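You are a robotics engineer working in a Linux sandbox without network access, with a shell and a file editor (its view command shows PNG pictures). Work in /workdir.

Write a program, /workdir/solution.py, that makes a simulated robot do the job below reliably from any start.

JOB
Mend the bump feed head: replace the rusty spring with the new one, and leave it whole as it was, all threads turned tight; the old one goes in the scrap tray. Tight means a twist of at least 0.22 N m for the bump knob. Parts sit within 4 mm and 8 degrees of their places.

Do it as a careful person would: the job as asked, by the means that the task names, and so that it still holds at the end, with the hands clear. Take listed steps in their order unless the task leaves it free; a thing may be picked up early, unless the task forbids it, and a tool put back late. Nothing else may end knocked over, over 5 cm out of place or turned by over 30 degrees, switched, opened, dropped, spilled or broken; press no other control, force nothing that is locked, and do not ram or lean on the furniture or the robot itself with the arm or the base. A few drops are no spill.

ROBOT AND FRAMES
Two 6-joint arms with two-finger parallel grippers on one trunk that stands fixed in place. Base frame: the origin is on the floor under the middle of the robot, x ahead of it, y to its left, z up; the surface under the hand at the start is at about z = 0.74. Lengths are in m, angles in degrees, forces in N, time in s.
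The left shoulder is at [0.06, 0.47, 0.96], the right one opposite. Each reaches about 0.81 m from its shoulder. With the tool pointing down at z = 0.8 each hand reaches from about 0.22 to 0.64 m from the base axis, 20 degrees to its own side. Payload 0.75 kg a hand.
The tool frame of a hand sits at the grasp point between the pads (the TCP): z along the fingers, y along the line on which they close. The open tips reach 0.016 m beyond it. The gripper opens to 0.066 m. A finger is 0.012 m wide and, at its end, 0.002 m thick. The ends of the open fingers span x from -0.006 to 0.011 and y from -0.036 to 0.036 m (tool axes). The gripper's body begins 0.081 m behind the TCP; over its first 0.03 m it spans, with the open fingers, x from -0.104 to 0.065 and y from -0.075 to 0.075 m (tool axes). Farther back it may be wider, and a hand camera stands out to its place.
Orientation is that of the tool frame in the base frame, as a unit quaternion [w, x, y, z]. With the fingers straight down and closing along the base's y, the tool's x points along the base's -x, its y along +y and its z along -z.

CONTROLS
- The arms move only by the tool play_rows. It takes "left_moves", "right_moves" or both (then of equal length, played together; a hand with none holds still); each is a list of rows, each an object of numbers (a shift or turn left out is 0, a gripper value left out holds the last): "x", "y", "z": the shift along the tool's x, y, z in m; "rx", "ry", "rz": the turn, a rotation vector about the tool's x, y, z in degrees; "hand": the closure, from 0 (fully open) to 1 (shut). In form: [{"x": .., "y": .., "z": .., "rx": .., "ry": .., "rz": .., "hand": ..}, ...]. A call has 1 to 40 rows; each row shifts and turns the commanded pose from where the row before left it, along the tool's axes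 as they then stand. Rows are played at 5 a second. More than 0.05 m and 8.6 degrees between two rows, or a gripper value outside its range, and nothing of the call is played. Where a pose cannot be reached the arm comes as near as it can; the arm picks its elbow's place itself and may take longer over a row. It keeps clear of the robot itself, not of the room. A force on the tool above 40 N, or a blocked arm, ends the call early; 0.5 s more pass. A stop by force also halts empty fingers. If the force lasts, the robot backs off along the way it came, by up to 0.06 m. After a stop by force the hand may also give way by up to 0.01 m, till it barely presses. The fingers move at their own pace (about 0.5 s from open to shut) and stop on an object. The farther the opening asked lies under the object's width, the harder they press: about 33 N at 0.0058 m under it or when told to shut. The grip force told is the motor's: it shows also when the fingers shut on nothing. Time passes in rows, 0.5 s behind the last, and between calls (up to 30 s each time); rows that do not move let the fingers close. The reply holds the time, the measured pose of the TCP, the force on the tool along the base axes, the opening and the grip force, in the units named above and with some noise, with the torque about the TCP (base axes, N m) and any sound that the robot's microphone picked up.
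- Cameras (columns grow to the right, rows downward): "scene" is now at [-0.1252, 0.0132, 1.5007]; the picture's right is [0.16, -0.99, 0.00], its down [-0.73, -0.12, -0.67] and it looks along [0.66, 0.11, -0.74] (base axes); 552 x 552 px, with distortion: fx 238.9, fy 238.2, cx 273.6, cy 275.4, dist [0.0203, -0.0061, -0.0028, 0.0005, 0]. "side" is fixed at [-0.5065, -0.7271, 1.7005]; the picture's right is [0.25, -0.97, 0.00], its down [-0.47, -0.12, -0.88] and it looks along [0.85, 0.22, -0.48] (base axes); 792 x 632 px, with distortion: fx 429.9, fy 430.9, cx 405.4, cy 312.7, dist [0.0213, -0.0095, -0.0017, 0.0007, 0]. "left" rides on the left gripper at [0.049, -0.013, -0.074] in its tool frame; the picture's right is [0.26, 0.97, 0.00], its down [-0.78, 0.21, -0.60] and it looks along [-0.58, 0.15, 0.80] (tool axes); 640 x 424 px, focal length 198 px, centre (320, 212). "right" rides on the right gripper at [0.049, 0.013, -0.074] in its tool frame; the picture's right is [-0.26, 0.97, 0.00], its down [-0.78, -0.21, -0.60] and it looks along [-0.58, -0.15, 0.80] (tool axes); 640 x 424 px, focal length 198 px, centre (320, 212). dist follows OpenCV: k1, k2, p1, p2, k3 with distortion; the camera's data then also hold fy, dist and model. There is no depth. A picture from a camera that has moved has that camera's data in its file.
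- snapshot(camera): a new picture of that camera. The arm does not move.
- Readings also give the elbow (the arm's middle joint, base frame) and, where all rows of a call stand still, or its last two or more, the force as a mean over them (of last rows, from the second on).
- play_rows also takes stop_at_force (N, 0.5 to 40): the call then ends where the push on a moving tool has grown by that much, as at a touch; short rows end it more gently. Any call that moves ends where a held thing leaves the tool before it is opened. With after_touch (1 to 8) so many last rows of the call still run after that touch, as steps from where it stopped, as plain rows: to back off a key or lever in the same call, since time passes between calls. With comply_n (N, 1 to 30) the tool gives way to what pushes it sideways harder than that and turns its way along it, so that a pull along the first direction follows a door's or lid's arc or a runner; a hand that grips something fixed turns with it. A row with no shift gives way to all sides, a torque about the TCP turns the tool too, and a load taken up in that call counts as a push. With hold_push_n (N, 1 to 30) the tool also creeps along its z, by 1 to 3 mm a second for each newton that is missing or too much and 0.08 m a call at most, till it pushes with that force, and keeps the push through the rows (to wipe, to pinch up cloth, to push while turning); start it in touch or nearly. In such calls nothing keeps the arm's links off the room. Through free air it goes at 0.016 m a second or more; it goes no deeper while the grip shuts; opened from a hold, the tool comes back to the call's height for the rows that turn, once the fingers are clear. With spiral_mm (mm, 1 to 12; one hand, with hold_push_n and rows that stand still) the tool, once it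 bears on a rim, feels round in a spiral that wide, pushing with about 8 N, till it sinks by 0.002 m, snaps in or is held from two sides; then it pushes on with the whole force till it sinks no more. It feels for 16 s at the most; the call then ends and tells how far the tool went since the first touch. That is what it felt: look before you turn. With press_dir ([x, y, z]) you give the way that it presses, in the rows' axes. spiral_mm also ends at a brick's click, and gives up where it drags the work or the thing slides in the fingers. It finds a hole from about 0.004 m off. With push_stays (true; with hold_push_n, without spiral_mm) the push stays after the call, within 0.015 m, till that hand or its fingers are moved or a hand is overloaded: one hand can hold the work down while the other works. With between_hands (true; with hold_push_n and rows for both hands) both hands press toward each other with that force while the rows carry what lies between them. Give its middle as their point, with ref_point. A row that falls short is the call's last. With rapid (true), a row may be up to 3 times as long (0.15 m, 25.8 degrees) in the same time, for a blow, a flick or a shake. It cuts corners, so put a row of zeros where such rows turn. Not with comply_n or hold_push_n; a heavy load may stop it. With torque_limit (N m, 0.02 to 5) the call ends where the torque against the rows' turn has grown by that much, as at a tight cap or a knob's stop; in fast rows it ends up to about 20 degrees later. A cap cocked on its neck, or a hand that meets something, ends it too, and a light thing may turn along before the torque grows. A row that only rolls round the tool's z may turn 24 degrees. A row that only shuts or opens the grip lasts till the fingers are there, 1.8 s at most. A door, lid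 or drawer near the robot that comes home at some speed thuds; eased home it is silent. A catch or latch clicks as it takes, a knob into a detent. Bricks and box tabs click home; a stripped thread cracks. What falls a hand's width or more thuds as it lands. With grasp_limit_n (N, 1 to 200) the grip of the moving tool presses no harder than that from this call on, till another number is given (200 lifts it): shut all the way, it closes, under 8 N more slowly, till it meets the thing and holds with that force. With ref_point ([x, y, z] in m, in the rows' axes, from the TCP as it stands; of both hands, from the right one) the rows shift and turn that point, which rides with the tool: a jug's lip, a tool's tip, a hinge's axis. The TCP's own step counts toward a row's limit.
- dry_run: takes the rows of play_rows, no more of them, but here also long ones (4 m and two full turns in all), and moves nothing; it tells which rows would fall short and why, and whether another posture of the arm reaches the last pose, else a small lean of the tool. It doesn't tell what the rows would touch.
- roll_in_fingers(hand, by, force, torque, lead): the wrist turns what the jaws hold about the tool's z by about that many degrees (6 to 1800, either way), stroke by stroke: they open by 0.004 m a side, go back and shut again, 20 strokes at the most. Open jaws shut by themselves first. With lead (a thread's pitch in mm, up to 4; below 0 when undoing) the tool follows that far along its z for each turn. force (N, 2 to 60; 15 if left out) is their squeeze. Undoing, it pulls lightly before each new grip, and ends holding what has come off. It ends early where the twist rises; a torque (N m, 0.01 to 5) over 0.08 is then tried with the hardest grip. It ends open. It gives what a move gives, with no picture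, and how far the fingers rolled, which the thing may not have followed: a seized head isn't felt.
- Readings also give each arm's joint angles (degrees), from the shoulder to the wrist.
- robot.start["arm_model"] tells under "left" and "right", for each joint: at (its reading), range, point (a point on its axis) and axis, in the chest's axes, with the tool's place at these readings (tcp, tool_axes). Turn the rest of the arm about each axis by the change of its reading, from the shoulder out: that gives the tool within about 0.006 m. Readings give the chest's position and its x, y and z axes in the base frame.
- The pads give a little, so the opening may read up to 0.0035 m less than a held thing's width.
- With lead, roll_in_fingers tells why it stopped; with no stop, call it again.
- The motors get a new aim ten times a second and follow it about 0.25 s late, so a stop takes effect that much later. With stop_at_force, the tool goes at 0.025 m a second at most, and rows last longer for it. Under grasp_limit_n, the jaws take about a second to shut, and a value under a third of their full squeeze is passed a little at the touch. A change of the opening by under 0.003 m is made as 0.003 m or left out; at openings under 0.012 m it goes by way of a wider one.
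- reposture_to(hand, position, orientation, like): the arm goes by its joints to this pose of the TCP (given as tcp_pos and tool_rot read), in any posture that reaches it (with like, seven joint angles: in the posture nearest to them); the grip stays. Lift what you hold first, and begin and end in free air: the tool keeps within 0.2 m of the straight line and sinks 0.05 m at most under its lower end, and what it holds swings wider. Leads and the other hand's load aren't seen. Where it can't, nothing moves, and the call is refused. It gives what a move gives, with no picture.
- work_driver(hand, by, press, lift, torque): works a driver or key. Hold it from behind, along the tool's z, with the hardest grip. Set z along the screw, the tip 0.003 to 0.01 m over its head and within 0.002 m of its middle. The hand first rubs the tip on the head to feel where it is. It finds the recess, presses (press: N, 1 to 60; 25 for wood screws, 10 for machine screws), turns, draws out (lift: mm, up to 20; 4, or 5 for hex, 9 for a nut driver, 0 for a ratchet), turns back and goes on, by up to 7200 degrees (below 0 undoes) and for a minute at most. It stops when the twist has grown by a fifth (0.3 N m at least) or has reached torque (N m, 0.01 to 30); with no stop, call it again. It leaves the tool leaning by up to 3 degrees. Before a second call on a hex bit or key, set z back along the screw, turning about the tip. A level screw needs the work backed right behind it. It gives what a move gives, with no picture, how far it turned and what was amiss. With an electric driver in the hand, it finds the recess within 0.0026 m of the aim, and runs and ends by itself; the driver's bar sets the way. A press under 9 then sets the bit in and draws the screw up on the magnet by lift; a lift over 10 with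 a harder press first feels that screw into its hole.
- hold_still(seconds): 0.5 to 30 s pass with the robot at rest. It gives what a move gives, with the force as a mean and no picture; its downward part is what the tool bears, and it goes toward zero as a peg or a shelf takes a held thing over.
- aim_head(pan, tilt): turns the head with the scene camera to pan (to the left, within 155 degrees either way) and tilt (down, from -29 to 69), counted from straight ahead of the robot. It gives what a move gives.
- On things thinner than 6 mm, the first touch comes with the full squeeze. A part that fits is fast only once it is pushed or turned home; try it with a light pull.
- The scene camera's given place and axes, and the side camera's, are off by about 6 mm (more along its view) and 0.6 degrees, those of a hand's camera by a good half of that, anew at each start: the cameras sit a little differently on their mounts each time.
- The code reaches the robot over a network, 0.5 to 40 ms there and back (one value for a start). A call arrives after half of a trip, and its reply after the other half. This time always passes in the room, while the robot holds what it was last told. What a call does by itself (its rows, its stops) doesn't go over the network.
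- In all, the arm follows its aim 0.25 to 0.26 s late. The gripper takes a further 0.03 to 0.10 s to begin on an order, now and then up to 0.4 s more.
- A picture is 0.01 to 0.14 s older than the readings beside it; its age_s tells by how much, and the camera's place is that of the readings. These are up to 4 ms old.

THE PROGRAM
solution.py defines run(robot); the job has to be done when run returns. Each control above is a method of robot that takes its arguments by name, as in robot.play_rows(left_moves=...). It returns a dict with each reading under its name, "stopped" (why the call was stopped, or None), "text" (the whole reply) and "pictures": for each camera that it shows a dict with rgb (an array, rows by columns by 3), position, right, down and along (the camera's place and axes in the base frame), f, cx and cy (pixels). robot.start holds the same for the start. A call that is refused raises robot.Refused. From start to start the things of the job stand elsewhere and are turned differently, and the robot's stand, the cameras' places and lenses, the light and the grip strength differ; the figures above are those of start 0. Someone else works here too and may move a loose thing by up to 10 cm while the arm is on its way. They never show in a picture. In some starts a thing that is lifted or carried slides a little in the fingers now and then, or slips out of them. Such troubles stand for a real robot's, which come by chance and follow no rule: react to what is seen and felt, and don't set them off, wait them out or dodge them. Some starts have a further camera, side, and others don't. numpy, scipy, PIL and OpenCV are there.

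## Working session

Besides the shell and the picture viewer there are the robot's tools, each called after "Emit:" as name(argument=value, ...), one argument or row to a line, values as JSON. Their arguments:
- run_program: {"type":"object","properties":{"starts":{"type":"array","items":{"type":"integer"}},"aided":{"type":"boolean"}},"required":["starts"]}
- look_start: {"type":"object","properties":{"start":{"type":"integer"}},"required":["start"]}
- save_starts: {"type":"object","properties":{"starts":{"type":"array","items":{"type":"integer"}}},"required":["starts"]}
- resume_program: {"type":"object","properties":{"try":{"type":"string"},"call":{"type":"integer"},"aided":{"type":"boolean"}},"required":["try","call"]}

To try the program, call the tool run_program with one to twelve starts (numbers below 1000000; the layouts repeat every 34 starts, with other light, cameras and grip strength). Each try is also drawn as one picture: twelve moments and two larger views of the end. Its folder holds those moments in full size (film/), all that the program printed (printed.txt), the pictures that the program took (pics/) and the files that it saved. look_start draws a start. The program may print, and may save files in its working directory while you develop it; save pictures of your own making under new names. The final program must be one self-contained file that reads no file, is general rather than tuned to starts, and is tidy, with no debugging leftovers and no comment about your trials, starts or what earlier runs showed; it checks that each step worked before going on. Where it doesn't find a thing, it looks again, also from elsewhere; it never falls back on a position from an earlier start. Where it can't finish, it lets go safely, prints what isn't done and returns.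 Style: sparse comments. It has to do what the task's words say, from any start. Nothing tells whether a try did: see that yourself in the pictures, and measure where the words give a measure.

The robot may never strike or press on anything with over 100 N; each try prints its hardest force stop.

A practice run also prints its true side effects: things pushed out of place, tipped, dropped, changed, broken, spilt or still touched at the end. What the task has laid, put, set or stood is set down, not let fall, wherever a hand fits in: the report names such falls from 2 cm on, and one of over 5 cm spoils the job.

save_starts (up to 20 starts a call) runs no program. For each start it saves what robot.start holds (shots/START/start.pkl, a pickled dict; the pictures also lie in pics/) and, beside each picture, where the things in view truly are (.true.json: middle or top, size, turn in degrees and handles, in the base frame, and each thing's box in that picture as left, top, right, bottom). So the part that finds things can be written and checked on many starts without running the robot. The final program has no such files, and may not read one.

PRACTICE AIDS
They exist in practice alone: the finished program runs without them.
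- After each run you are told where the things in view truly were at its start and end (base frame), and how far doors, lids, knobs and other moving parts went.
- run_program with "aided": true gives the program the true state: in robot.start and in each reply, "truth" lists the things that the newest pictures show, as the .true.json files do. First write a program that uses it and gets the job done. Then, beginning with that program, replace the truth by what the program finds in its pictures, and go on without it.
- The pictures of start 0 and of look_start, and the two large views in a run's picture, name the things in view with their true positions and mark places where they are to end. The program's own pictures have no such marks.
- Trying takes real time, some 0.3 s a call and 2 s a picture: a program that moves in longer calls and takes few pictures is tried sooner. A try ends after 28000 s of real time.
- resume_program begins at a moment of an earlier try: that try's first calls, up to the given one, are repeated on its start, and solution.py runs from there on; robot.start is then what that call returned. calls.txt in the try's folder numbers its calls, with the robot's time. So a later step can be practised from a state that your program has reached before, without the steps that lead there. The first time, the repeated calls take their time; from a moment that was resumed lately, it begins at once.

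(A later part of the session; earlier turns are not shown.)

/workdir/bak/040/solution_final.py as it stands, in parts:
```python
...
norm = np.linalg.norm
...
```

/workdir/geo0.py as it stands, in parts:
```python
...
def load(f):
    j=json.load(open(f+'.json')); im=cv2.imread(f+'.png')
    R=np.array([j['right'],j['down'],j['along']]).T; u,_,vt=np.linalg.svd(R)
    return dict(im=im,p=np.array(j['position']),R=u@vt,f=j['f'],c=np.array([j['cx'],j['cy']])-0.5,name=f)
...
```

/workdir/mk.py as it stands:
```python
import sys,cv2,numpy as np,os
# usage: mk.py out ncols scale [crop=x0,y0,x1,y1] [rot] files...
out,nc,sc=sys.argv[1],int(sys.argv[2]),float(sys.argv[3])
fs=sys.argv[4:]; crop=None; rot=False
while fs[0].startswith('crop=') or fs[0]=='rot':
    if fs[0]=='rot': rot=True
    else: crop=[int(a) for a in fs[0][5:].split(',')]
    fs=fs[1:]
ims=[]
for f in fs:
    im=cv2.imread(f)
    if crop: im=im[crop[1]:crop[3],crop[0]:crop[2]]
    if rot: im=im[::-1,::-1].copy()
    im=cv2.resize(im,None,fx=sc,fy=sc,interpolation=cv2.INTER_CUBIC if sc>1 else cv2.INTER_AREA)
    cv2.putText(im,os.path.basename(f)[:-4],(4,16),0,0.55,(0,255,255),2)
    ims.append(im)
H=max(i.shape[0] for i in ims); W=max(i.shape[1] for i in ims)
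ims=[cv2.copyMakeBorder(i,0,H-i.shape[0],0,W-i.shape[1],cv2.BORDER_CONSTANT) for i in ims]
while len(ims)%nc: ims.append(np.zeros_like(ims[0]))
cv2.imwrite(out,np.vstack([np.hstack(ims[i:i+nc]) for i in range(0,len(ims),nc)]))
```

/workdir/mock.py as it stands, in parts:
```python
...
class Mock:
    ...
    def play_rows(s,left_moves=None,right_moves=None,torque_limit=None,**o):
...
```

Emit:
run_program(
  starts=[168,169,170,171,172,173,174,175,176,177,178,179],
)

```text
start 168: the program ran to its end; ended at 510 s after 386 calls; force stops 0; side effects: none; picture: runs/041_start168/film.png
truly, at the start (base frame, m): new spring middle [0.285, -0.01, 0.753], turned -165.0 degrees; head cover middle [0.37, 0.13, 0.812], turned -90.0 degrees; bump knob middle [0.37, 0.13, 0.841], turned -90.0 degrees; scrap tray top [0.39, -0.12, 0.744], turned -90.0 degrees; scrap tray middle [0.39, -0.12, 0.751], turned -90.0 degrees; leaflet middle [0.638, 0.068, 0.873], turned -100.0 degrees
truly, at the end (base frame, m): head cover middle [0.37, 0.13, 0.812], turned -91.0 degrees; bump knob middle [0.37, 0.13, 0.841], turned 121.0 degrees; rusty spring middle [0.391, -0.12, 0.757], turned -111.0 degrees; scrap tray top [0.39, -0.12, 0.744], turned -90.0 degrees; scrap tray middle [0.39, -0.12, 0.751], turned -90.0 degrees; hose coupler middle [0.22, 0.725, 0.765], turned -90.0 degrees; nozzle cap middle [0.295, 0.75, 0.748], turned -90.0 degrees
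The head is mended.

start 169: the program ran to its end; ended at 494 s after 377 calls; force stops 0; side effects: none; picture: runs/041_start169/film.png
truly, at the start (base frame, m): new spring middle [0.364, 0.372, 0.753], turned 26.0 degrees; head cover middle [0.37, 0.23, 0.812], turned -90.0 degrees; bump knob middle [0.37, 0.23, 0.841], turned -90.0 degrees; scrap tray top [0.314, 0.037, 0.744], turned -82.0 degrees; leaflet middle [0.651, 0.219, 0.873], turned -85.0 degrees
truly, at the end (base frame, m): new spring middle [0.371, 0.23, 0.787], turned 5.0 degrees; wound spool middle [0.371, 0.229, 0.805], turned -87.0 degrees; head cover middle [0.37, 0.23, 0.812], turned -90.0 degrees; bump knob middle [0.37, 0.23, 0.841], turned 107.0 degrees; rusty spring middle [0.318, 0.038, 0.757], turned -112.0 degrees; scrap tray top [0.314, 0.037, 0.744], turned -82.0 degrees; scrap tray middle [0.314, 0.037, 0.751], turned -82.0 degrees; leaflet middle [0.651, 0.219, 0.873], turned -85.0 degrees
The head is mended.

start 170: the program ran to its end; ended at 543 s after 392 calls; force stops 0; side effects: none; picture: runs/041_start170/film.png
truly, at the start (base frame, m): new spring middle [0.308, 0.045, 0.753], turned 14.0 degrees; head cover middle [0.42, 0.08, 0.812], turned -90.0 degrees; bump knob middle [0.42, 0.08, 0.841], turned -90.0 degrees; scrap tray top [0.44, -0.17, 0.744], turned -90.0 degrees; scrap tray middle [0.44, -0.17, 0.751], turned -90.0 degrees; leaflet middle [0.634, 0.031, 0.873], turned -99.0 degrees
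truly, at the end (base frame, m): new spring middle [0.42, 0.079, 0.787], turned 27.0 degrees; head cover middle [0.42, 0.08, 0.812], turned -89.0 degrees; bump knob middle [0.42, 0.08, 0.841], turned 121.0 degrees; rusty spring middle [0.442, -0.167, 0.757], turned -127.0 degrees; scrap tray top [0.44, -0.17, 0.744], turned -90.0 degrees; hose coupler middle [0.27, 0.675, 0.765], turned -90.0 degrees; scrap tray middle [0.44, -0.17, 0.751], turned -90.0 degrees; nozzle cap middle [0.345, 0.7, 0.748], turned -90.0 degrees
The head is mended.

start 171: the program ran to its end; ended at 526 s after 384 calls; force stops 0; side effects: none; picture: runs/041_start171/film.png
truly, at the start (base frame, m): new spring middle [0.324, 0.281, 0.753], turned 113.0 degrees; head cover middle [0.37, 0.18, 0.812], turned -90.0 degrees; bump knob middle [0.37, 0.18, 0.841], turned -90.0 degrees; scrap tray top [0.39, -0.07, 0.744], turned -90.0 degrees; scrap tray middle [0.39, -0.07, 0.751], turned -90.0 degrees; leaflet middle [0.643, 0.121, 0.873], turned -90.0 degrees
truly, at the end (base frame, m): new spring middle [0.372, 0.181, 0.787], turned 76.0 degrees; head cover middle [0.37, 0.18, 0.812], turned -95.0 degrees; bump knob middle [0.37, 0.18, 0.841], turned 106.0 degrees; rusty spring middle [0.391, -0.07, 0.757], turned -124.0 degrees; scrap tray top [0.39, -0.07, 0.744], turned -90.0 degrees; scrap tray middle [0.39, -0.07, 0.751], turned -90.0 degrees
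The head is mended.

start 172: the program ran to its end; ended at 544 s after 403 calls; force stops 0; side effects: none; picture: runs/041_start172/film.png
truly, at the start (base frame, m): new spring middle [0.315, -0.104, 0.753], turned -65.0 degrees; wound spool middle [0.47, 0.08, 0.805], turned -90.0 degrees; head cover middle [0.47, 0.08, 0.812], turned -90.0 degrees; bump knob middle [0.47, 0.08, 0.841], turned -90.0 degrees; scrap tray top [0.495, -0.05, 0.744], turned -19.0 degrees; scrap tray middle [0.495, -0.05, 0.751], turned -19.0 degrees; leaflet middle [0.701, -0.025, 0.873], turned -86.0 degrees
truly, at the end (base frame, m): new spring middle [0.469, 0.079, 0.787], turned -40.0 degrees; head cover middle [0.47, 0.08, 0.812], turned -90.0 degrees; bump knob middle [0.47, 0.08, 0.841], turned 118.0 degrees; rusty spring middle [0.466, -0.049, 0.757], turned -123.0 degrees; scrap tray top [0.495, -0.05, 0.744], turned -19.0 degrees; hose coupler middle [0.32, 0.675, 0.765], turned -90.0 degrees; nozzle cap middle [0.395, 0.7, 0.748], turned -90.0 degrees
The head is mended.

start 173: the program ran to its end; ended at 542 s after 413 calls; force stops 0; side effects: none; picture: runs/041_start173/film.png
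truly, at the start (base frame, m): new spring middle [0.448, -0.006, 0.753], turned 73.0 degrees; head cover middle [0.37, 0.08, 0.812], turned -90.0 degrees; bump knob middle [0.37, 0.08, 0.841], turned -90.0 degrees; scrap tray top [0.39, -0.17, 0.744], turned -90.0 degrees; scrap tray middle [0.39, -0.17, 0.751], turned -90.0 degrees; leaflet middle [0.616, 0.01, 0.873], turned -100.0 degrees
truly, at the end (base frame, m): new spring middle [0.37, 0.079, 0.787], turned 96.0 degrees; head cover middle [0.37, 0.08, 0.812], turned -90.0 degrees; bump knob middle [0.37, 0.08, 0.841], turned 106.0 degrees; rusty spring middle [0.394, -0.167, 0.757], turned -119.0 degrees; scrap tray top [0.39, -0.17, 0.744], turned -90.0 degrees; scrap tray middle [0.39, -0.17, 0.751], turned -90.0 degrees; hose coupler middle [0.22, 0.675, 0.765], turned -90.0 degrees; nozzle cap middle [0.295, 0.7, 0.748], turned -90.0 degrees
The head is mended.

start 174: the program ran to its end; ended at 531 s after 389 calls; force stops 0; side effects: none; picture: runs/041_start174/film.png
truly, at the start (base frame, m): new spring middle [0.369, 0.234, 0.753], turned -176.0 degrees; head cover middle [0.47, 0.13, 0.812], turned -90.0 degrees; bump knob middle [0.47, 0.13, 0.841], turned -90.0 degrees; scrap tray top [0.49, -0.12, 0.744], turned -90.0 degrees; scrap tray middle [0.49, -0.12, 0.751], turned -90.0 degrees
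truly, at the end (base frame, m): new spring middle [0.469, 0.131, 0.787], turned -177.0 degrees; head cover middle [0.47, 0.13, 0.812], turned -90.0 degrees; bump knob middle [0.47, 0.13, 0.841], turned 177.0 degrees; rusty spring middle [0.493, -0.119, 0.757], turned -130.0 degrees; scrap tray top [0.49, -0.12, 0.744], turned -90.0 degrees; hose coupler middle [0.32, 0.725, 0.765], turned -90.0 degrees; scrap tray middle [0.49, -0.12, 0.751], turned -90.0 degrees
The head is mended.

start 175: the program ran to its end; ended at 544 s after 414 calls; force stops 0; side effects: none; picture: runs/041_start175/film.png
truly, at the start (base frame, m): new spring middle [0.312, 0.134, 0.753], turned 141.0 degrees; wound spool middle [0.42, 0.23, 0.805], turned -90.0 degrees; head cover middle [0.42, 0.23, 0.812], turned -90.0 degrees; bump knob middle [0.42, 0.23, 0.841], turned -90.0 degrees; scrap tray top [0.44, -0.02, 0.744], turned -90.0 degrees; scrap tray middle [0.44, -0.02, 0.751], turned -90.0 degrees; leaflet middle [0.67, 0.33, 0.873], turned -75.0 degrees
truly, at the end (base frame, m): new spring middle [0.42, 0.229, 0.787], turned 163.0 degrees; head cover middle [0.42, 0.23, 0.812], turned -91.0 degrees; bump knob middle [0.42, 0.23, 0.841], turned 121.0 degrees; rusty spring middle [0.427, -0.017, 0.757], turned -126.0 degrees; scrap tray top [0.44, -0.02, 0.744], turned -90.0 degrees; leaflet middle [0.67, 0.33, 0.873], turned -75.0 degrees
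The head is mended.

start 176: the program ran to its end; ended at 518 s after 388 calls; force stops 0; side effects: none; picture: runs/041_start176/film.png
truly, at the start (base frame, m): new spring middle [0.294, 0.148, 0.753], turned -173.0 degrees; head cover middle [0.42, 0.18, 0.812], turned -90.0 degrees; bump knob middle [0.42, 0.18, 0.841], turned -90.0 degrees; scrap tray top [0.44, -0.07, 0.744], turned -90.0 degrees; scrap tray middle [0.44, -0.07, 0.751], turned -90.0 degrees; leaflet middle [0.676, 0.13, 0.873], turned -102.0 degrees
truly, at the end (base frame, m): head cover middle [0.42, 0.18, 0.812], turned -91.0 degrees; bump knob middle [0.42, 0.18, 0.841], turned 108.0 degrees; rusty spring middle [0.441, -0.068, 0.757], turned -116.0 degrees; scrap tray top [0.44, -0.07, 0.744], turned -90.0 degrees; scrap tray middle [0.44, -0.07, 0.751], turned -90.0 degrees
The head is mended.

start 177: the program ran to its end; ended at 520 s after 389 calls; force stops 0; side effects: none; picture: runs/041_start177/film.png
truly, at the start (base frame, m): new spring middle [0.485, 0.02, 0.753], turned -45.0 degrees; head cover middle [0.42, 0.13, 0.812], turned -90.0 degrees; bump knob middle [0.42, 0.13, 0.841], turned -90.0 degrees; scrap tray top [0.347, -0.063, 0.744], turned -110.0 degrees; scrap tray middle [0.347, -0.063, 0.751], turned -110.0 degrees
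truly, at the end (base frame, m): new spring middle [0.421, 0.131, 0.787], turned -41.0 degrees; head cover middle [0.42, 0.13, 0.812], turned -90.0 degrees; bump knob middle [0.42, 0.13, 0.841], turned 105.0 degrees; rusty spring middle [0.347, -0.031, 0.757], turned -106.0 degrees; scrap tray top [0.347, -0.063, 0.744], turned -110.0 degrees; hose coupler middle [0.27, 0.725, 0.765], turned -90.0 degrees; scrap tray middle [0.347, -0.063, 0.751], turned -110.0 degrees; nozzle cap middle [0.345, 0.75, 0.748], turned -90.0 degrees
The head is mended.

start 178: the program ran to its end; ended at 550 s after 417 calls; force stops 0; side effects: none; picture: runs/041_start178/film.png
truly, at the start (base frame, m): new spring middle [0.366, -0.085, 0.753], turned -67.0 degrees; head cover middle [0.42, 0.03, 0.812], turned -90.0 degrees; bump knob middle [0.42, 0.03, 0.841], turned -90.0 degrees; scrap tray top [0.44, -0.22, 0.744], turned -90.0 degrees; scrap tray middle [0.44, -0.22, 0.751], turned -90.0 degrees; leaflet middle [0.672, 0.096, 0.873], turned -74.0 degrees
truly, at the end (base frame, m): new spring middle [0.42, 0.031, 0.787], turned -41.0 degrees; wound spool middle [0.42, 0.03, 0.805], turned -91.0 degrees; head cover middle [0.42, 0.03, 0.812], turned -89.0 degrees; bump knob middle [0.42, 0.03, 0.841], turned 122.0 degrees; rusty spring middle [0.444, -0.218, 0.757], turned -135.0 degrees; scrap tray top [0.44, -0.22, 0.744], turned -90.0 degrees; hose coupler middle [0.27, 0.625, 0.765], turned -90.0 degrees; scrap tray middle [0.44, -0.22, 0.751], turned -90.0 degrees; nozzle cap middle [0.345, 0.65, 0.748], turned -90.0 degrees
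The head is mended.

start 179: the program ran to its end; ended at 548 s after 406 calls; force stops 0; side effects: none; picture: runs/041_start179/film.png
truly, at the start (base frame, m): new spring middle [0.31, 0.118, 0.753], turned -150.0 degrees; wound spool middle [0.42, 0.08, 0.805], turned -90.0 degrees; head cover middle [0.42, 0.08, 0.812], turned -90.0 degrees; bump knob middle [0.42, 0.08, 0.841], turned -90.0 degrees; scrap tray top [0.44, -0.17, 0.744], turned -90.0 degrees; scrap tray middle [0.44, -0.17, 0.751], turned -90.0 degrees; leaflet middle [0.67, 0.0, 0.873], turned -88.0 degrees
truly, at the end (base frame, m): new spring middle [0.421, 0.078, 0.787], turned -144.0 degrees; wound spool middle [0.42, 0.081, 0.805], turned -91.0 degrees; head cover middle [0.42, 0.08, 0.812], turned -90.0 degrees; bump knob middle [0.42, 0.08, 0.841], turned 121.0 degrees; rusty spring middle [0.442, -0.168, 0.757], turned -125.0 degrees; scrap tray top [0.44, -0.17, 0.744], turned -90.0 degrees; hose coupler middle [0.27, 0.675, 0.765], turned -90.0 degrees; scrap tray middle [0.44, -0.17, 0.751], turned -90.0 degrees; nozzle cap middle [0.345, 0.7, 0.748], turned -90.0 degrees
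The head is mended.
```

```bash
cd /workdir; for s in 174 179; do tail -n 22 runs/041_start$s/calls.txt | tr '\n' ';'; echo; done; cat > solution.py <<'E'
def run(robot):
    def show(tag, r):
        print(tag, 'J7', r['left_joint angles'][6], 'Tz', r['left_ft_torque'][2], 'gap', r['left_finger_gap'], 'grip', r['left_finger_force'])
    show('as left', robot.start)
    for _ in range(2):
        show('+1 deg', robot.play_rows(left_moves=[{'rz': 1.0}]))
E
```

```text
368 501.3 s play_rows;369 503.7 s play_rows;370 507.7 s play_rows;371 508.9 s play_rows;372 510.4 s play_rows;373 511.1 s play_rows;374 512.1 s play_rows;375 512.8 s play_rows;376 514.5 s play_rows;377 515.2 s play_rows;378 516.0 s play_rows;379 516.7 s play_rows;380 517.5 s play_rows;381 518.6 s play_rows;382 520.4 s play_rows;383 521.2 s play_rows;384 521.2 s snapshot;385 523.9 s play_rows;386 526.5 s play_rows;387 526.5 s snapshot;388 526.8 s snapshot;389 530.6 s play_rows;
385 514.0 s play_rows;386 517.3 s play_rows;387 518.2 s play_rows;388 520.8 s play_rows;389 526.2 s play_rows;390 527.3 s play_rows;391 529.3 s play_rows;392 530.2 s play_rows;393 531.3 s play_rows;394 532.0 s play_rows;395 533.7 s play_rows;396 534.4 s play_rows;397 535.1 s play_rows;398 536.3 s play_rows;399 538.0 s play_rows;400 538.8 s play_rows;401 538.8 s snapshot;402 541.9 s play_rows;403 544.3 s play_rows;404 544.3 s snapshot;405 544.5 s snapshot;406 548.1 s play_rows;
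```

Emit:
resume_program(
  try="041_start174",
  call=380,
)

```text
start 174: the program ran to its end; ended at 519 s after 2 calls; force stops 0; side effects: th knob is still touched; picture: runs/042_start174/film.png
truly, at the start (base frame, m): new spring middle [0.369, 0.234, 0.753], turned -176.0 degrees; head cover middle [0.47, 0.13, 0.812], turned -90.0 degrees; bump knob middle [0.47, 0.13, 0.841], turned -90.0 degrees; scrap tray top [0.49, -0.12, 0.744], turned -90.0 degrees; scrap tray middle [0.49, -0.12, 0.751], turned -90.0 degrees
truly, at the end (base frame, m): new spring middle [0.469, 0.131, 0.787], turned -177.0 degrees; head cover middle [0.47, 0.13, 0.812], turned -90.0 degrees; bump knob middle [0.47, 0.13, 0.841], turned 177.0 degrees; rusty spring middle [0.493, -0.119, 0.757], turned -130.0 degrees; scrap tray top [0.49, -0.12, 0.744], turned -90.0 degrees; leaflet middle [0.724, 0.1, 0.873], turned -94.0 degrees; scrap tray middle [0.49, -0.12, 0.751], turned -90.0 degrees
as left J7 -1.7 Tz 0.51 gap 0.0437 grip 32.8
+1 deg J7 -2.5 Tz 0.43 gap 0.0437 grip 32.4
+1 deg J7 -3.5 Tz 0.42 gap 0.0437 grip 32.6
```

Emit:
resume_program(
  try="041_start179",
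  call=397,
)

```text
start 179: the program ran to its end; ended at 537 s after 2 calls; force stops 0; side effects: th knob is still touched; picture: runs/043_start179/film.png
truly, at the start (base frame, m): new spring middle [0.31, 0.118, 0.753], turned -150.0 degrees; wound spool middle [0.42, 0.08, 0.805], turned -90.0 degrees; head cover middle [0.42, 0.08, 0.812], turned -90.0 degrees; bump knob middle [0.42, 0.08, 0.841], turned -90.0 degrees; scrap tray top [0.44, -0.17, 0.744], turned -90.0 degrees; scrap tray middle [0.44, -0.17, 0.751], turned -90.0 degrees; leaflet middle [0.67, 0.0, 0.873], turned -88.0 degrees
truly, at the end (base frame, m): new spring middle [0.421, 0.078, 0.787], turned -144.0 degrees; wound spool middle [0.42, 0.081, 0.805], turned -91.0 degrees; head cover middle [0.42, 0.08, 0.812], turned -90.0 degrees; bump knob middle [0.42, 0.08, 0.841], turned 121.0 degrees; rusty spring middle [0.442, -0.168, 0.757], turned -125.0 degrees; scrap tray top [0.44, -0.17, 0.744], turned -90.0 degrees; leaflet middle [0.67, 0.0, 0.873], turned -88.0 degrees; scrap tray middle [0.44, -0.17, 0.751], turned -90.0 degrees
as left J7 -0.4 Tz 0.6 gap 0.0435 grip 30.8
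+1 deg J7 -0.7 Tz 0.86 gap 0.0436 grip 30.8
+1 deg J7 -1.9 Tz 0.93 gap 0.0436 grip 31.1
```

```bash
cd /workdir && cp bak/040/solution_final.py solution.py && cmp solution.py runs/041_start179/solution.py && echo "restored, identical to the tested file"
python3 - <<'E'
import glob,cv2,json,numpy as np
heads={168:(.37,.13),169:(.37,.23),170:(.42,.08),171:(.37,.18),172:(.47,.08),173:(.37,.08),174:(.47,.13),175:(.42,.23),176:(.42,.18),177:(.42,.13),178:(.42,.03),179:(.42,.08)}
olds={168:(.391,-.12),169:(.318,.038),170:(.442,-.167),171:(.391,-.07),172:(.466,-.049),173:(.394,-.167),174:(.493,-.119),175:(.427,-.017),176:(.441,-.068),177:(.347,-.031),178:(.444,-.218),179:(.442,-.168)}
def cam(f): return json.load(open(f[:-4]+'.json'))
def crop(f,p,half,n=116):
    im=cv2.imread(f); j=cam(f)
    d=np.array(p)-j['position']; z=d@j['along']
    u,v=j['cx']+j['f']*(d@j['right'])/z, j['cy']+j['f']*(d@j['down'])/z
    h=int(np.clip(half*j['f']/z,40,170))
    return cv2.resize(cv2.getRectSubPix(im,(2*h,2*h),(float(u),float(v))),(n,n),interpolation=cv2.INTER_AREA)
def tcp(f):
    j=cam(f); side=1 if 'left' in f else -1
    M=np.array([[0.26*side,0.97,0],[-0.78,0.21*side,-0.6],[-0.58,0.15*side,0.8]]).T
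    R=np.array([j['right'],j['down'],j['along']]).T@np.linalg.inv(M)
    return np.array(j['position'])-R@[0.049,-0.013*side,-0.074]
rows=[]
for s,h in heads.items():
    fs=[f for f in sorted(glob.glob(f'runs/041_start{s}/pics/*.png')) if '/000_' not in f]
    over=[np.linalg.norm(tcp(f)[:2]-h)<0.04 for f in fs]
    groups=[]
    for i,o in enumerate(over):
        if o and i and over[i-1]: groups[-1].append(i)
        elif o: groups.append([i])
    print(s,len(fs),''.join('H' if o else f.split('_')[-1][0] for o,f in zip(over,fs)))
    row=[crop(fs[g[-1]],[*h,.80],.07) for g in groups[-5:]]+[crop(fs[-1],[*olds[s],.75],.08)]
    cv2.putText(row[0],str(s),(2,14),0,.5,(0,255,255),2)
    rows.append(np.hstack(row))
cv2.imwrite('v/end_d.png',np.hstack([np.vstack(rows[:6]),np.vstack(rows[6:])]))
E
```

```text
restored, identical to the tested file
168 61 rrrHHHHHllHHllHHllHHllHHllrrrrrrrrllHHHllHHHllHHHllHHHllHHHrr
169 59 rrrHHHHHllHHllHHllHHllHHlllllllHHHllHHHlllllHHHllHHHllHHHll
170 61 rrrHHHHHllHHllHHllHHllHHllrrrrrrrrllHHHllHHHllHHHllHHHllHHHrr
171 61 rrrHHHHHllHHllHHllHHllHHllrrrrrrrrllHHHllHHHllHHHllHHHllHHHrr
172 65 rrrlllHHllHHllHHllHHllHHllrrrrrrrrrrrrllHHHllHHHllHHHllHHHllHHHrr
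173 65 rrrHHHHHllHHllHHllHHllHHllrrrrrrrrrrrrllHHHllHHHllHHHllHHHllHHHrr
174 61 rrrlHHHHllHHllHHllHHllHHllrrrrrrrrllHHHllHHHllHHHllHHHllHHHrr
175 66 rrrHHHHHllHHllHHllHHllHHllrrrrrrrrllHHHllHHHlllllllHHHllHHHllHHHrr
176 61 rrrHHHHHllHHllHHllHHllHHllrrrrrrrrllHHHllHHHllHHHllHHHllHHHrr
177 60 rrrHHHHHllHHllHHllHHllHHlllrrllllllHHHllHHHllHHHllHHHllHHHrr
178 65 rrrlllHHllHHllHHllHHllHHllrrrrrrrrrrrrllHHHllHHHllHHHllHHHllHHHrr
179 64 rrrlllHHllHHllHHHHHllHHllHHllrrrrrrrrllHHHllHHHllHHHllHHHllHHHrr
```

View /workdir/v/end_d.png

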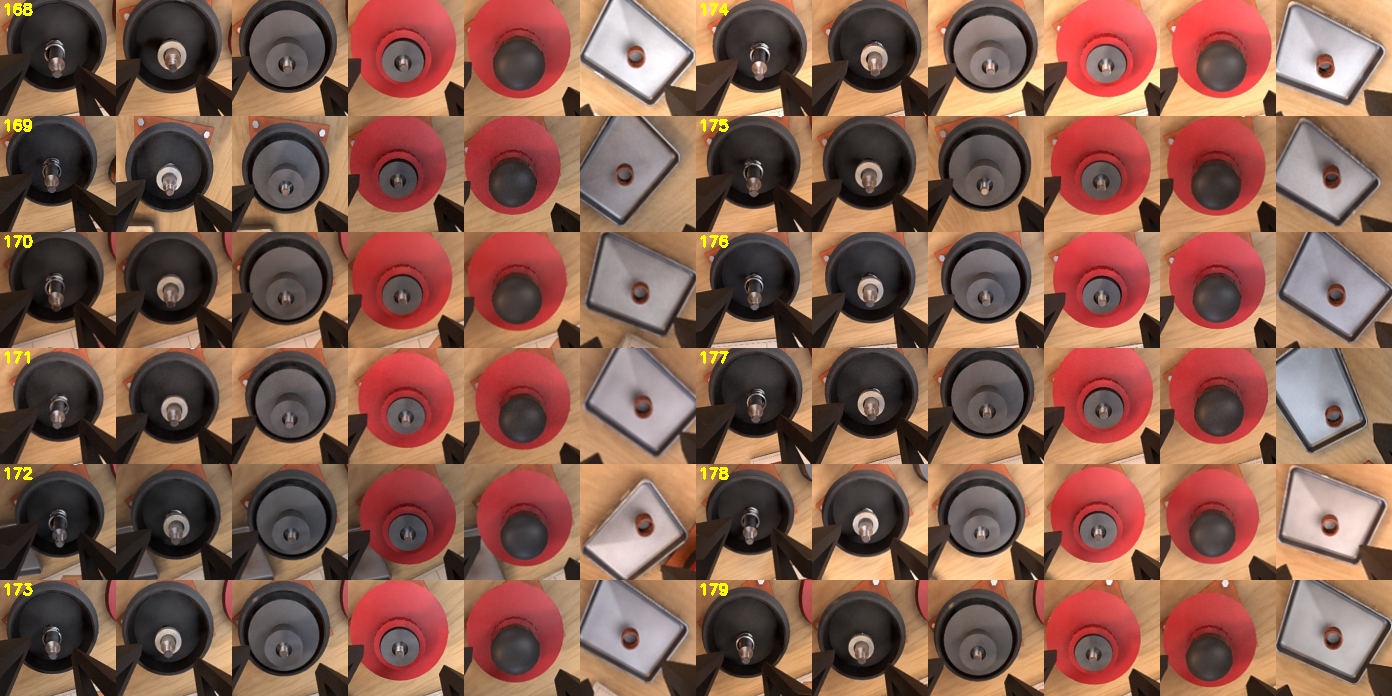

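```bash
cd /workdir && cat > solution.py <<'E'
def run(robot):
    def show(tag, r):
        print(tag, r['left_joint angles'][6], r['left_ft_torque'][2], r['left_finger_gap'], end=' | ')
    show('as left', robot.start)
    for _ in range(16):
        show('', robot.play_rows(left_moves=[{'rz': 1.0}]))
E
```

```text
(no output)
```

Emit:
resume_program(
  try="041_start174",
  call=380,
)

```text
start 174: the program ran to its end; ended at 529 s after 16 calls; force stops 0; side effects: th knob is still touched; picture: runs/044_start174/film.png
truly, at the start (base frame, m): new spring middle [0.369, 0.234, 0.753], turned -176.0 degrees; head cover middle [0.47, 0.13, 0.812], turned -90.0 degrees; bump knob middle [0.47, 0.13, 0.841], turned -90.0 degrees; scrap tray top [0.49, -0.12, 0.744], turned -90.0 degrees; scrap tray middle [0.49, -0.12, 0.751], turned -90.0 degrees
truly, at the end (base frame, m): head cover middle [0.47, 0.13, 0.812], turned -90.0 degrees; bump knob middle [0.47, 0.13, 0.841], turned 176.0 degrees; rusty spring middle [0.493, -0.119, 0.757], turned -130.0 degrees; scrap tray top [0.49, -0.12, 0.744], turned -90.0 degrees; leaflet middle [0.724, 0.1, 0.873], turned -94.0 degrees; scrap tray middle [0.49, -0.12, 0.751], turned -90.0 degrees
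as left -1.7 0.51 0.0437 |  -2.5 0.43 0.0437 |  -3.5 0.42 0.0437 |  -3.9 0.62 0.0437 |  -5.1 0.61 0.0437 |  -5.9 0.63 0.0434 |  -6.8 0.66 0.0434 |  -7.7 0.7 0.0434 |  -8.8 0.78 0.0434 |  -9.8 0.82 0.0434 |  -10.9 0.82 0.0434 |  -11.9 0.88 0.0437 |  -12.8 0.95 0.0437 |  -14.0 0.89 0.0437 |  -14.7 0.98 0.0437 |  -15.3 1.0 0.0437 |  -16.5 0.99 0.0437 |
```

```bash
cd /workdir && cp bak/040/solution_final.py solution.py && cmp solution.py runs/041_start179/solution.py && echo "restored, identical to the tested file"
L(){ ls runs/041_start$1/pics/*.png | grep -v /000_ | sed -n "$2p"; }
python3 mk.py v/y.png 6 0.36 $(L 179 15,20) $(L 175 45,50) $(L 169 40,45)
```

```text
restored, identical to the tested file
```

View /workdir/v/y.png

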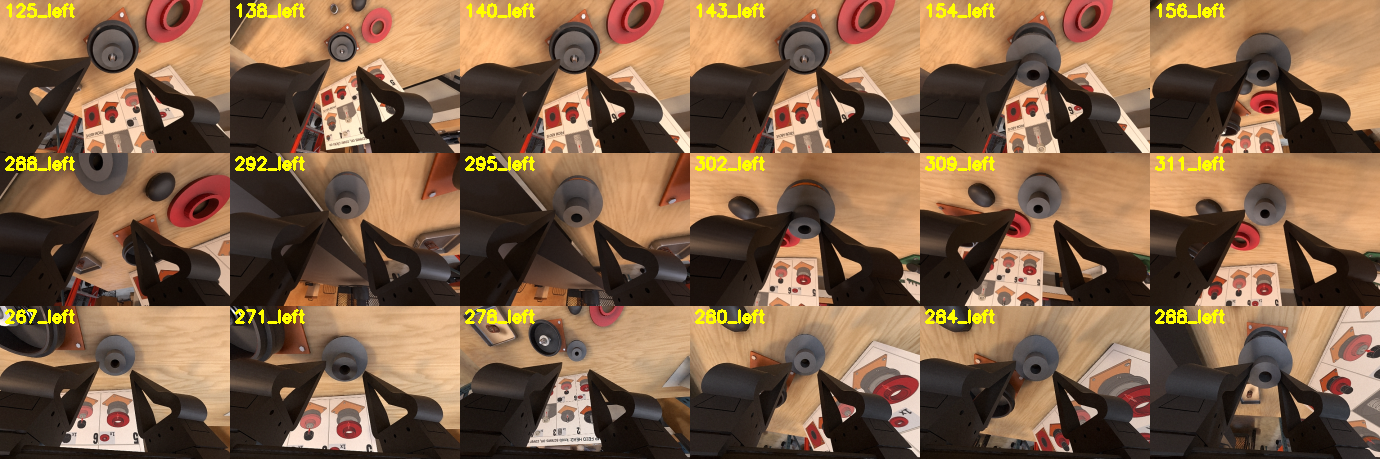

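```bash
cd /workdir && python3 - <<'E'
for s,k in ((179,15),(169,41)):
    L=open(f'runs/041_start{s}/calls.txt').read().splitlines()
    idx=[i for i,l in enumerate(L) if 'snapshot' in l]
    print(s,'; '.join(l.replace(' play_rows','') for l in L[idx[k-1]:idx[k]+1]))
E
cat > solution.py <<'E'
def run(robot):
    s = robot.start
    print('stopped:', s.get('stopped'))
    print([l for l in s.get('text', '').splitlines() if not any(k in l for k in ('joint', 'elbow', 'chest', 'tool_rot', 'head pan', 'right_'))])
E
```

```text
179 101 158.9 s snapshot; 102 159.9 s; 103 161.5 s; 104 162.8 s; 105 164.5 s; 106 165.6 s; 107 166.8 s; 108 168.3 s; 109 170.1 s; 110 171.2 s; 111 172.9 s; 112 174.3 s; 113 174.3 s snapshot
169 236 302.3 s snapshot; 237 303.9 s; 238 305.5 s; 239 307.8 s; 240 308.9 s; 241 310.6 s; 242 312.0 s; 243 312.0 s snapshot
```

Emit:
resume_program(
  try="041_start179",
  call=109,
)

```text
start 179: the program ran to its end; ended at 170 s after 0 calls; force stops 0; side effects: none; picture: runs/045_start179/film.png
truly, at the start (base frame, m): new spring middle [0.31, 0.118, 0.753], turned -150.0 degrees; wound spool middle [0.42, 0.08, 0.805], turned -90.0 degrees; head cover middle [0.42, 0.08, 0.812], turned -90.0 degrees; bump knob middle [0.42, 0.08, 0.841], turned -90.0 degrees; scrap tray top [0.44, -0.17, 0.744], turned -90.0 degrees; scrap tray middle [0.44, -0.17, 0.751], turned -90.0 degrees; leaflet middle [0.67, 0.0, 0.873], turned -88.0 degrees
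truly, at the end (base frame, m): new spring middle [0.31, 0.118, 0.753], turned -150.0 degrees; wound spool middle [0.42, 0.08, 0.805], turned -91.0 degrees; head cover middle [0.432, 0.223, 0.753], turned -76.0 degrees; bump knob middle [0.335, 0.196, 0.751], turned -11.0 degrees; scrap tray top [0.44, -0.17, 0.744], turned -90.0 degrees; leaflet middle [0.67, 0.0, 0.873], turned -88.0 degrees; scrap tray middle [0.44, -0.17, 0.751], turned -90.0 degrees
stopped: stopped in row 4 (left hand): the held thing left the tool; the commanded pose is now the measured one
['t: 170.1', 'left_tcp_pos: [0.4194, 0.0723, 0.87]', 'left_contact_force: [1.9, -1.4, -0.1]', 'left_ft_torque: [0.13, 0.02, 0.02]', 'left_finger_gap: 0.0', 'left_finger_force: 24.0', 'stopped in row 4 (left hand): the held thing left the tool; the commanded pose is now the measured one']
```

Emit:
resume_program(
  try="041_start169",
  call=239,
)

```text
start 169: the program ran to its end; ended at 308 s after 0 calls; force stops 0; side effects: none; picture: runs/046_start169/film.png
truly, at the start (base frame, m): new spring middle [0.364, 0.372, 0.753], turned 26.0 degrees; head cover middle [0.37, 0.23, 0.812], turned -90.0 degrees; bump knob middle [0.37, 0.23, 0.841], turned -90.0 degrees; scrap tray top [0.314, 0.037, 0.744], turned -82.0 degrees; leaflet middle [0.651, 0.219, 0.873], turned -85.0 degrees
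truly, at the end (base frame, m): new spring middle [0.371, 0.23, 0.787], turned 5.0 degrees; thrust ring middle [0.37, 0.23, 0.805], turned -81.0 degrees; wound spool middle [0.427, 0.333, 0.765], turned -67.0 degrees; head cover middle [0.299, 0.441, 0.753], turned -58.0 degrees; bump knob middle [0.288, 0.34, 0.751], turned -6.0 degrees; rusty spring middle [0.318, 0.038, 0.757], turned -112.0 degrees; scrap tray top [0.314, 0.037, 0.744], turned -82.0 degrees; leaflet middle [0.651, 0.219, 0.873], turned -85.0 degrees; scrap tray middle [0.314, 0.037, 0.751], turned -82.0 degrees
stopped: stopped in row 7 (left hand): the held thing left the tool; the commanded pose is now the measured one
['t: 307.8', 'left_tcp_pos: [0.4175, 0.3191, 0.906]', 'left_contact_force: [-1.8, 0.5, -0.8]', 'left_ft_torque: [-0.08, -0.04, -0.03]', 'left_finger_gap: 0.0', 'left_finger_force: 24.4', 'heard: thud', 'stopped in row 7 (left hand): the held thing left the tool; the commanded pose is now the measured one']
```

```bash
cd /workdir && cp bak/040/solution_final.py solution.py && cmp solution.py runs/041_start179/solution.py && echo "restored, identical to the tested file"
```

```text
restored, identical to the tested file
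```

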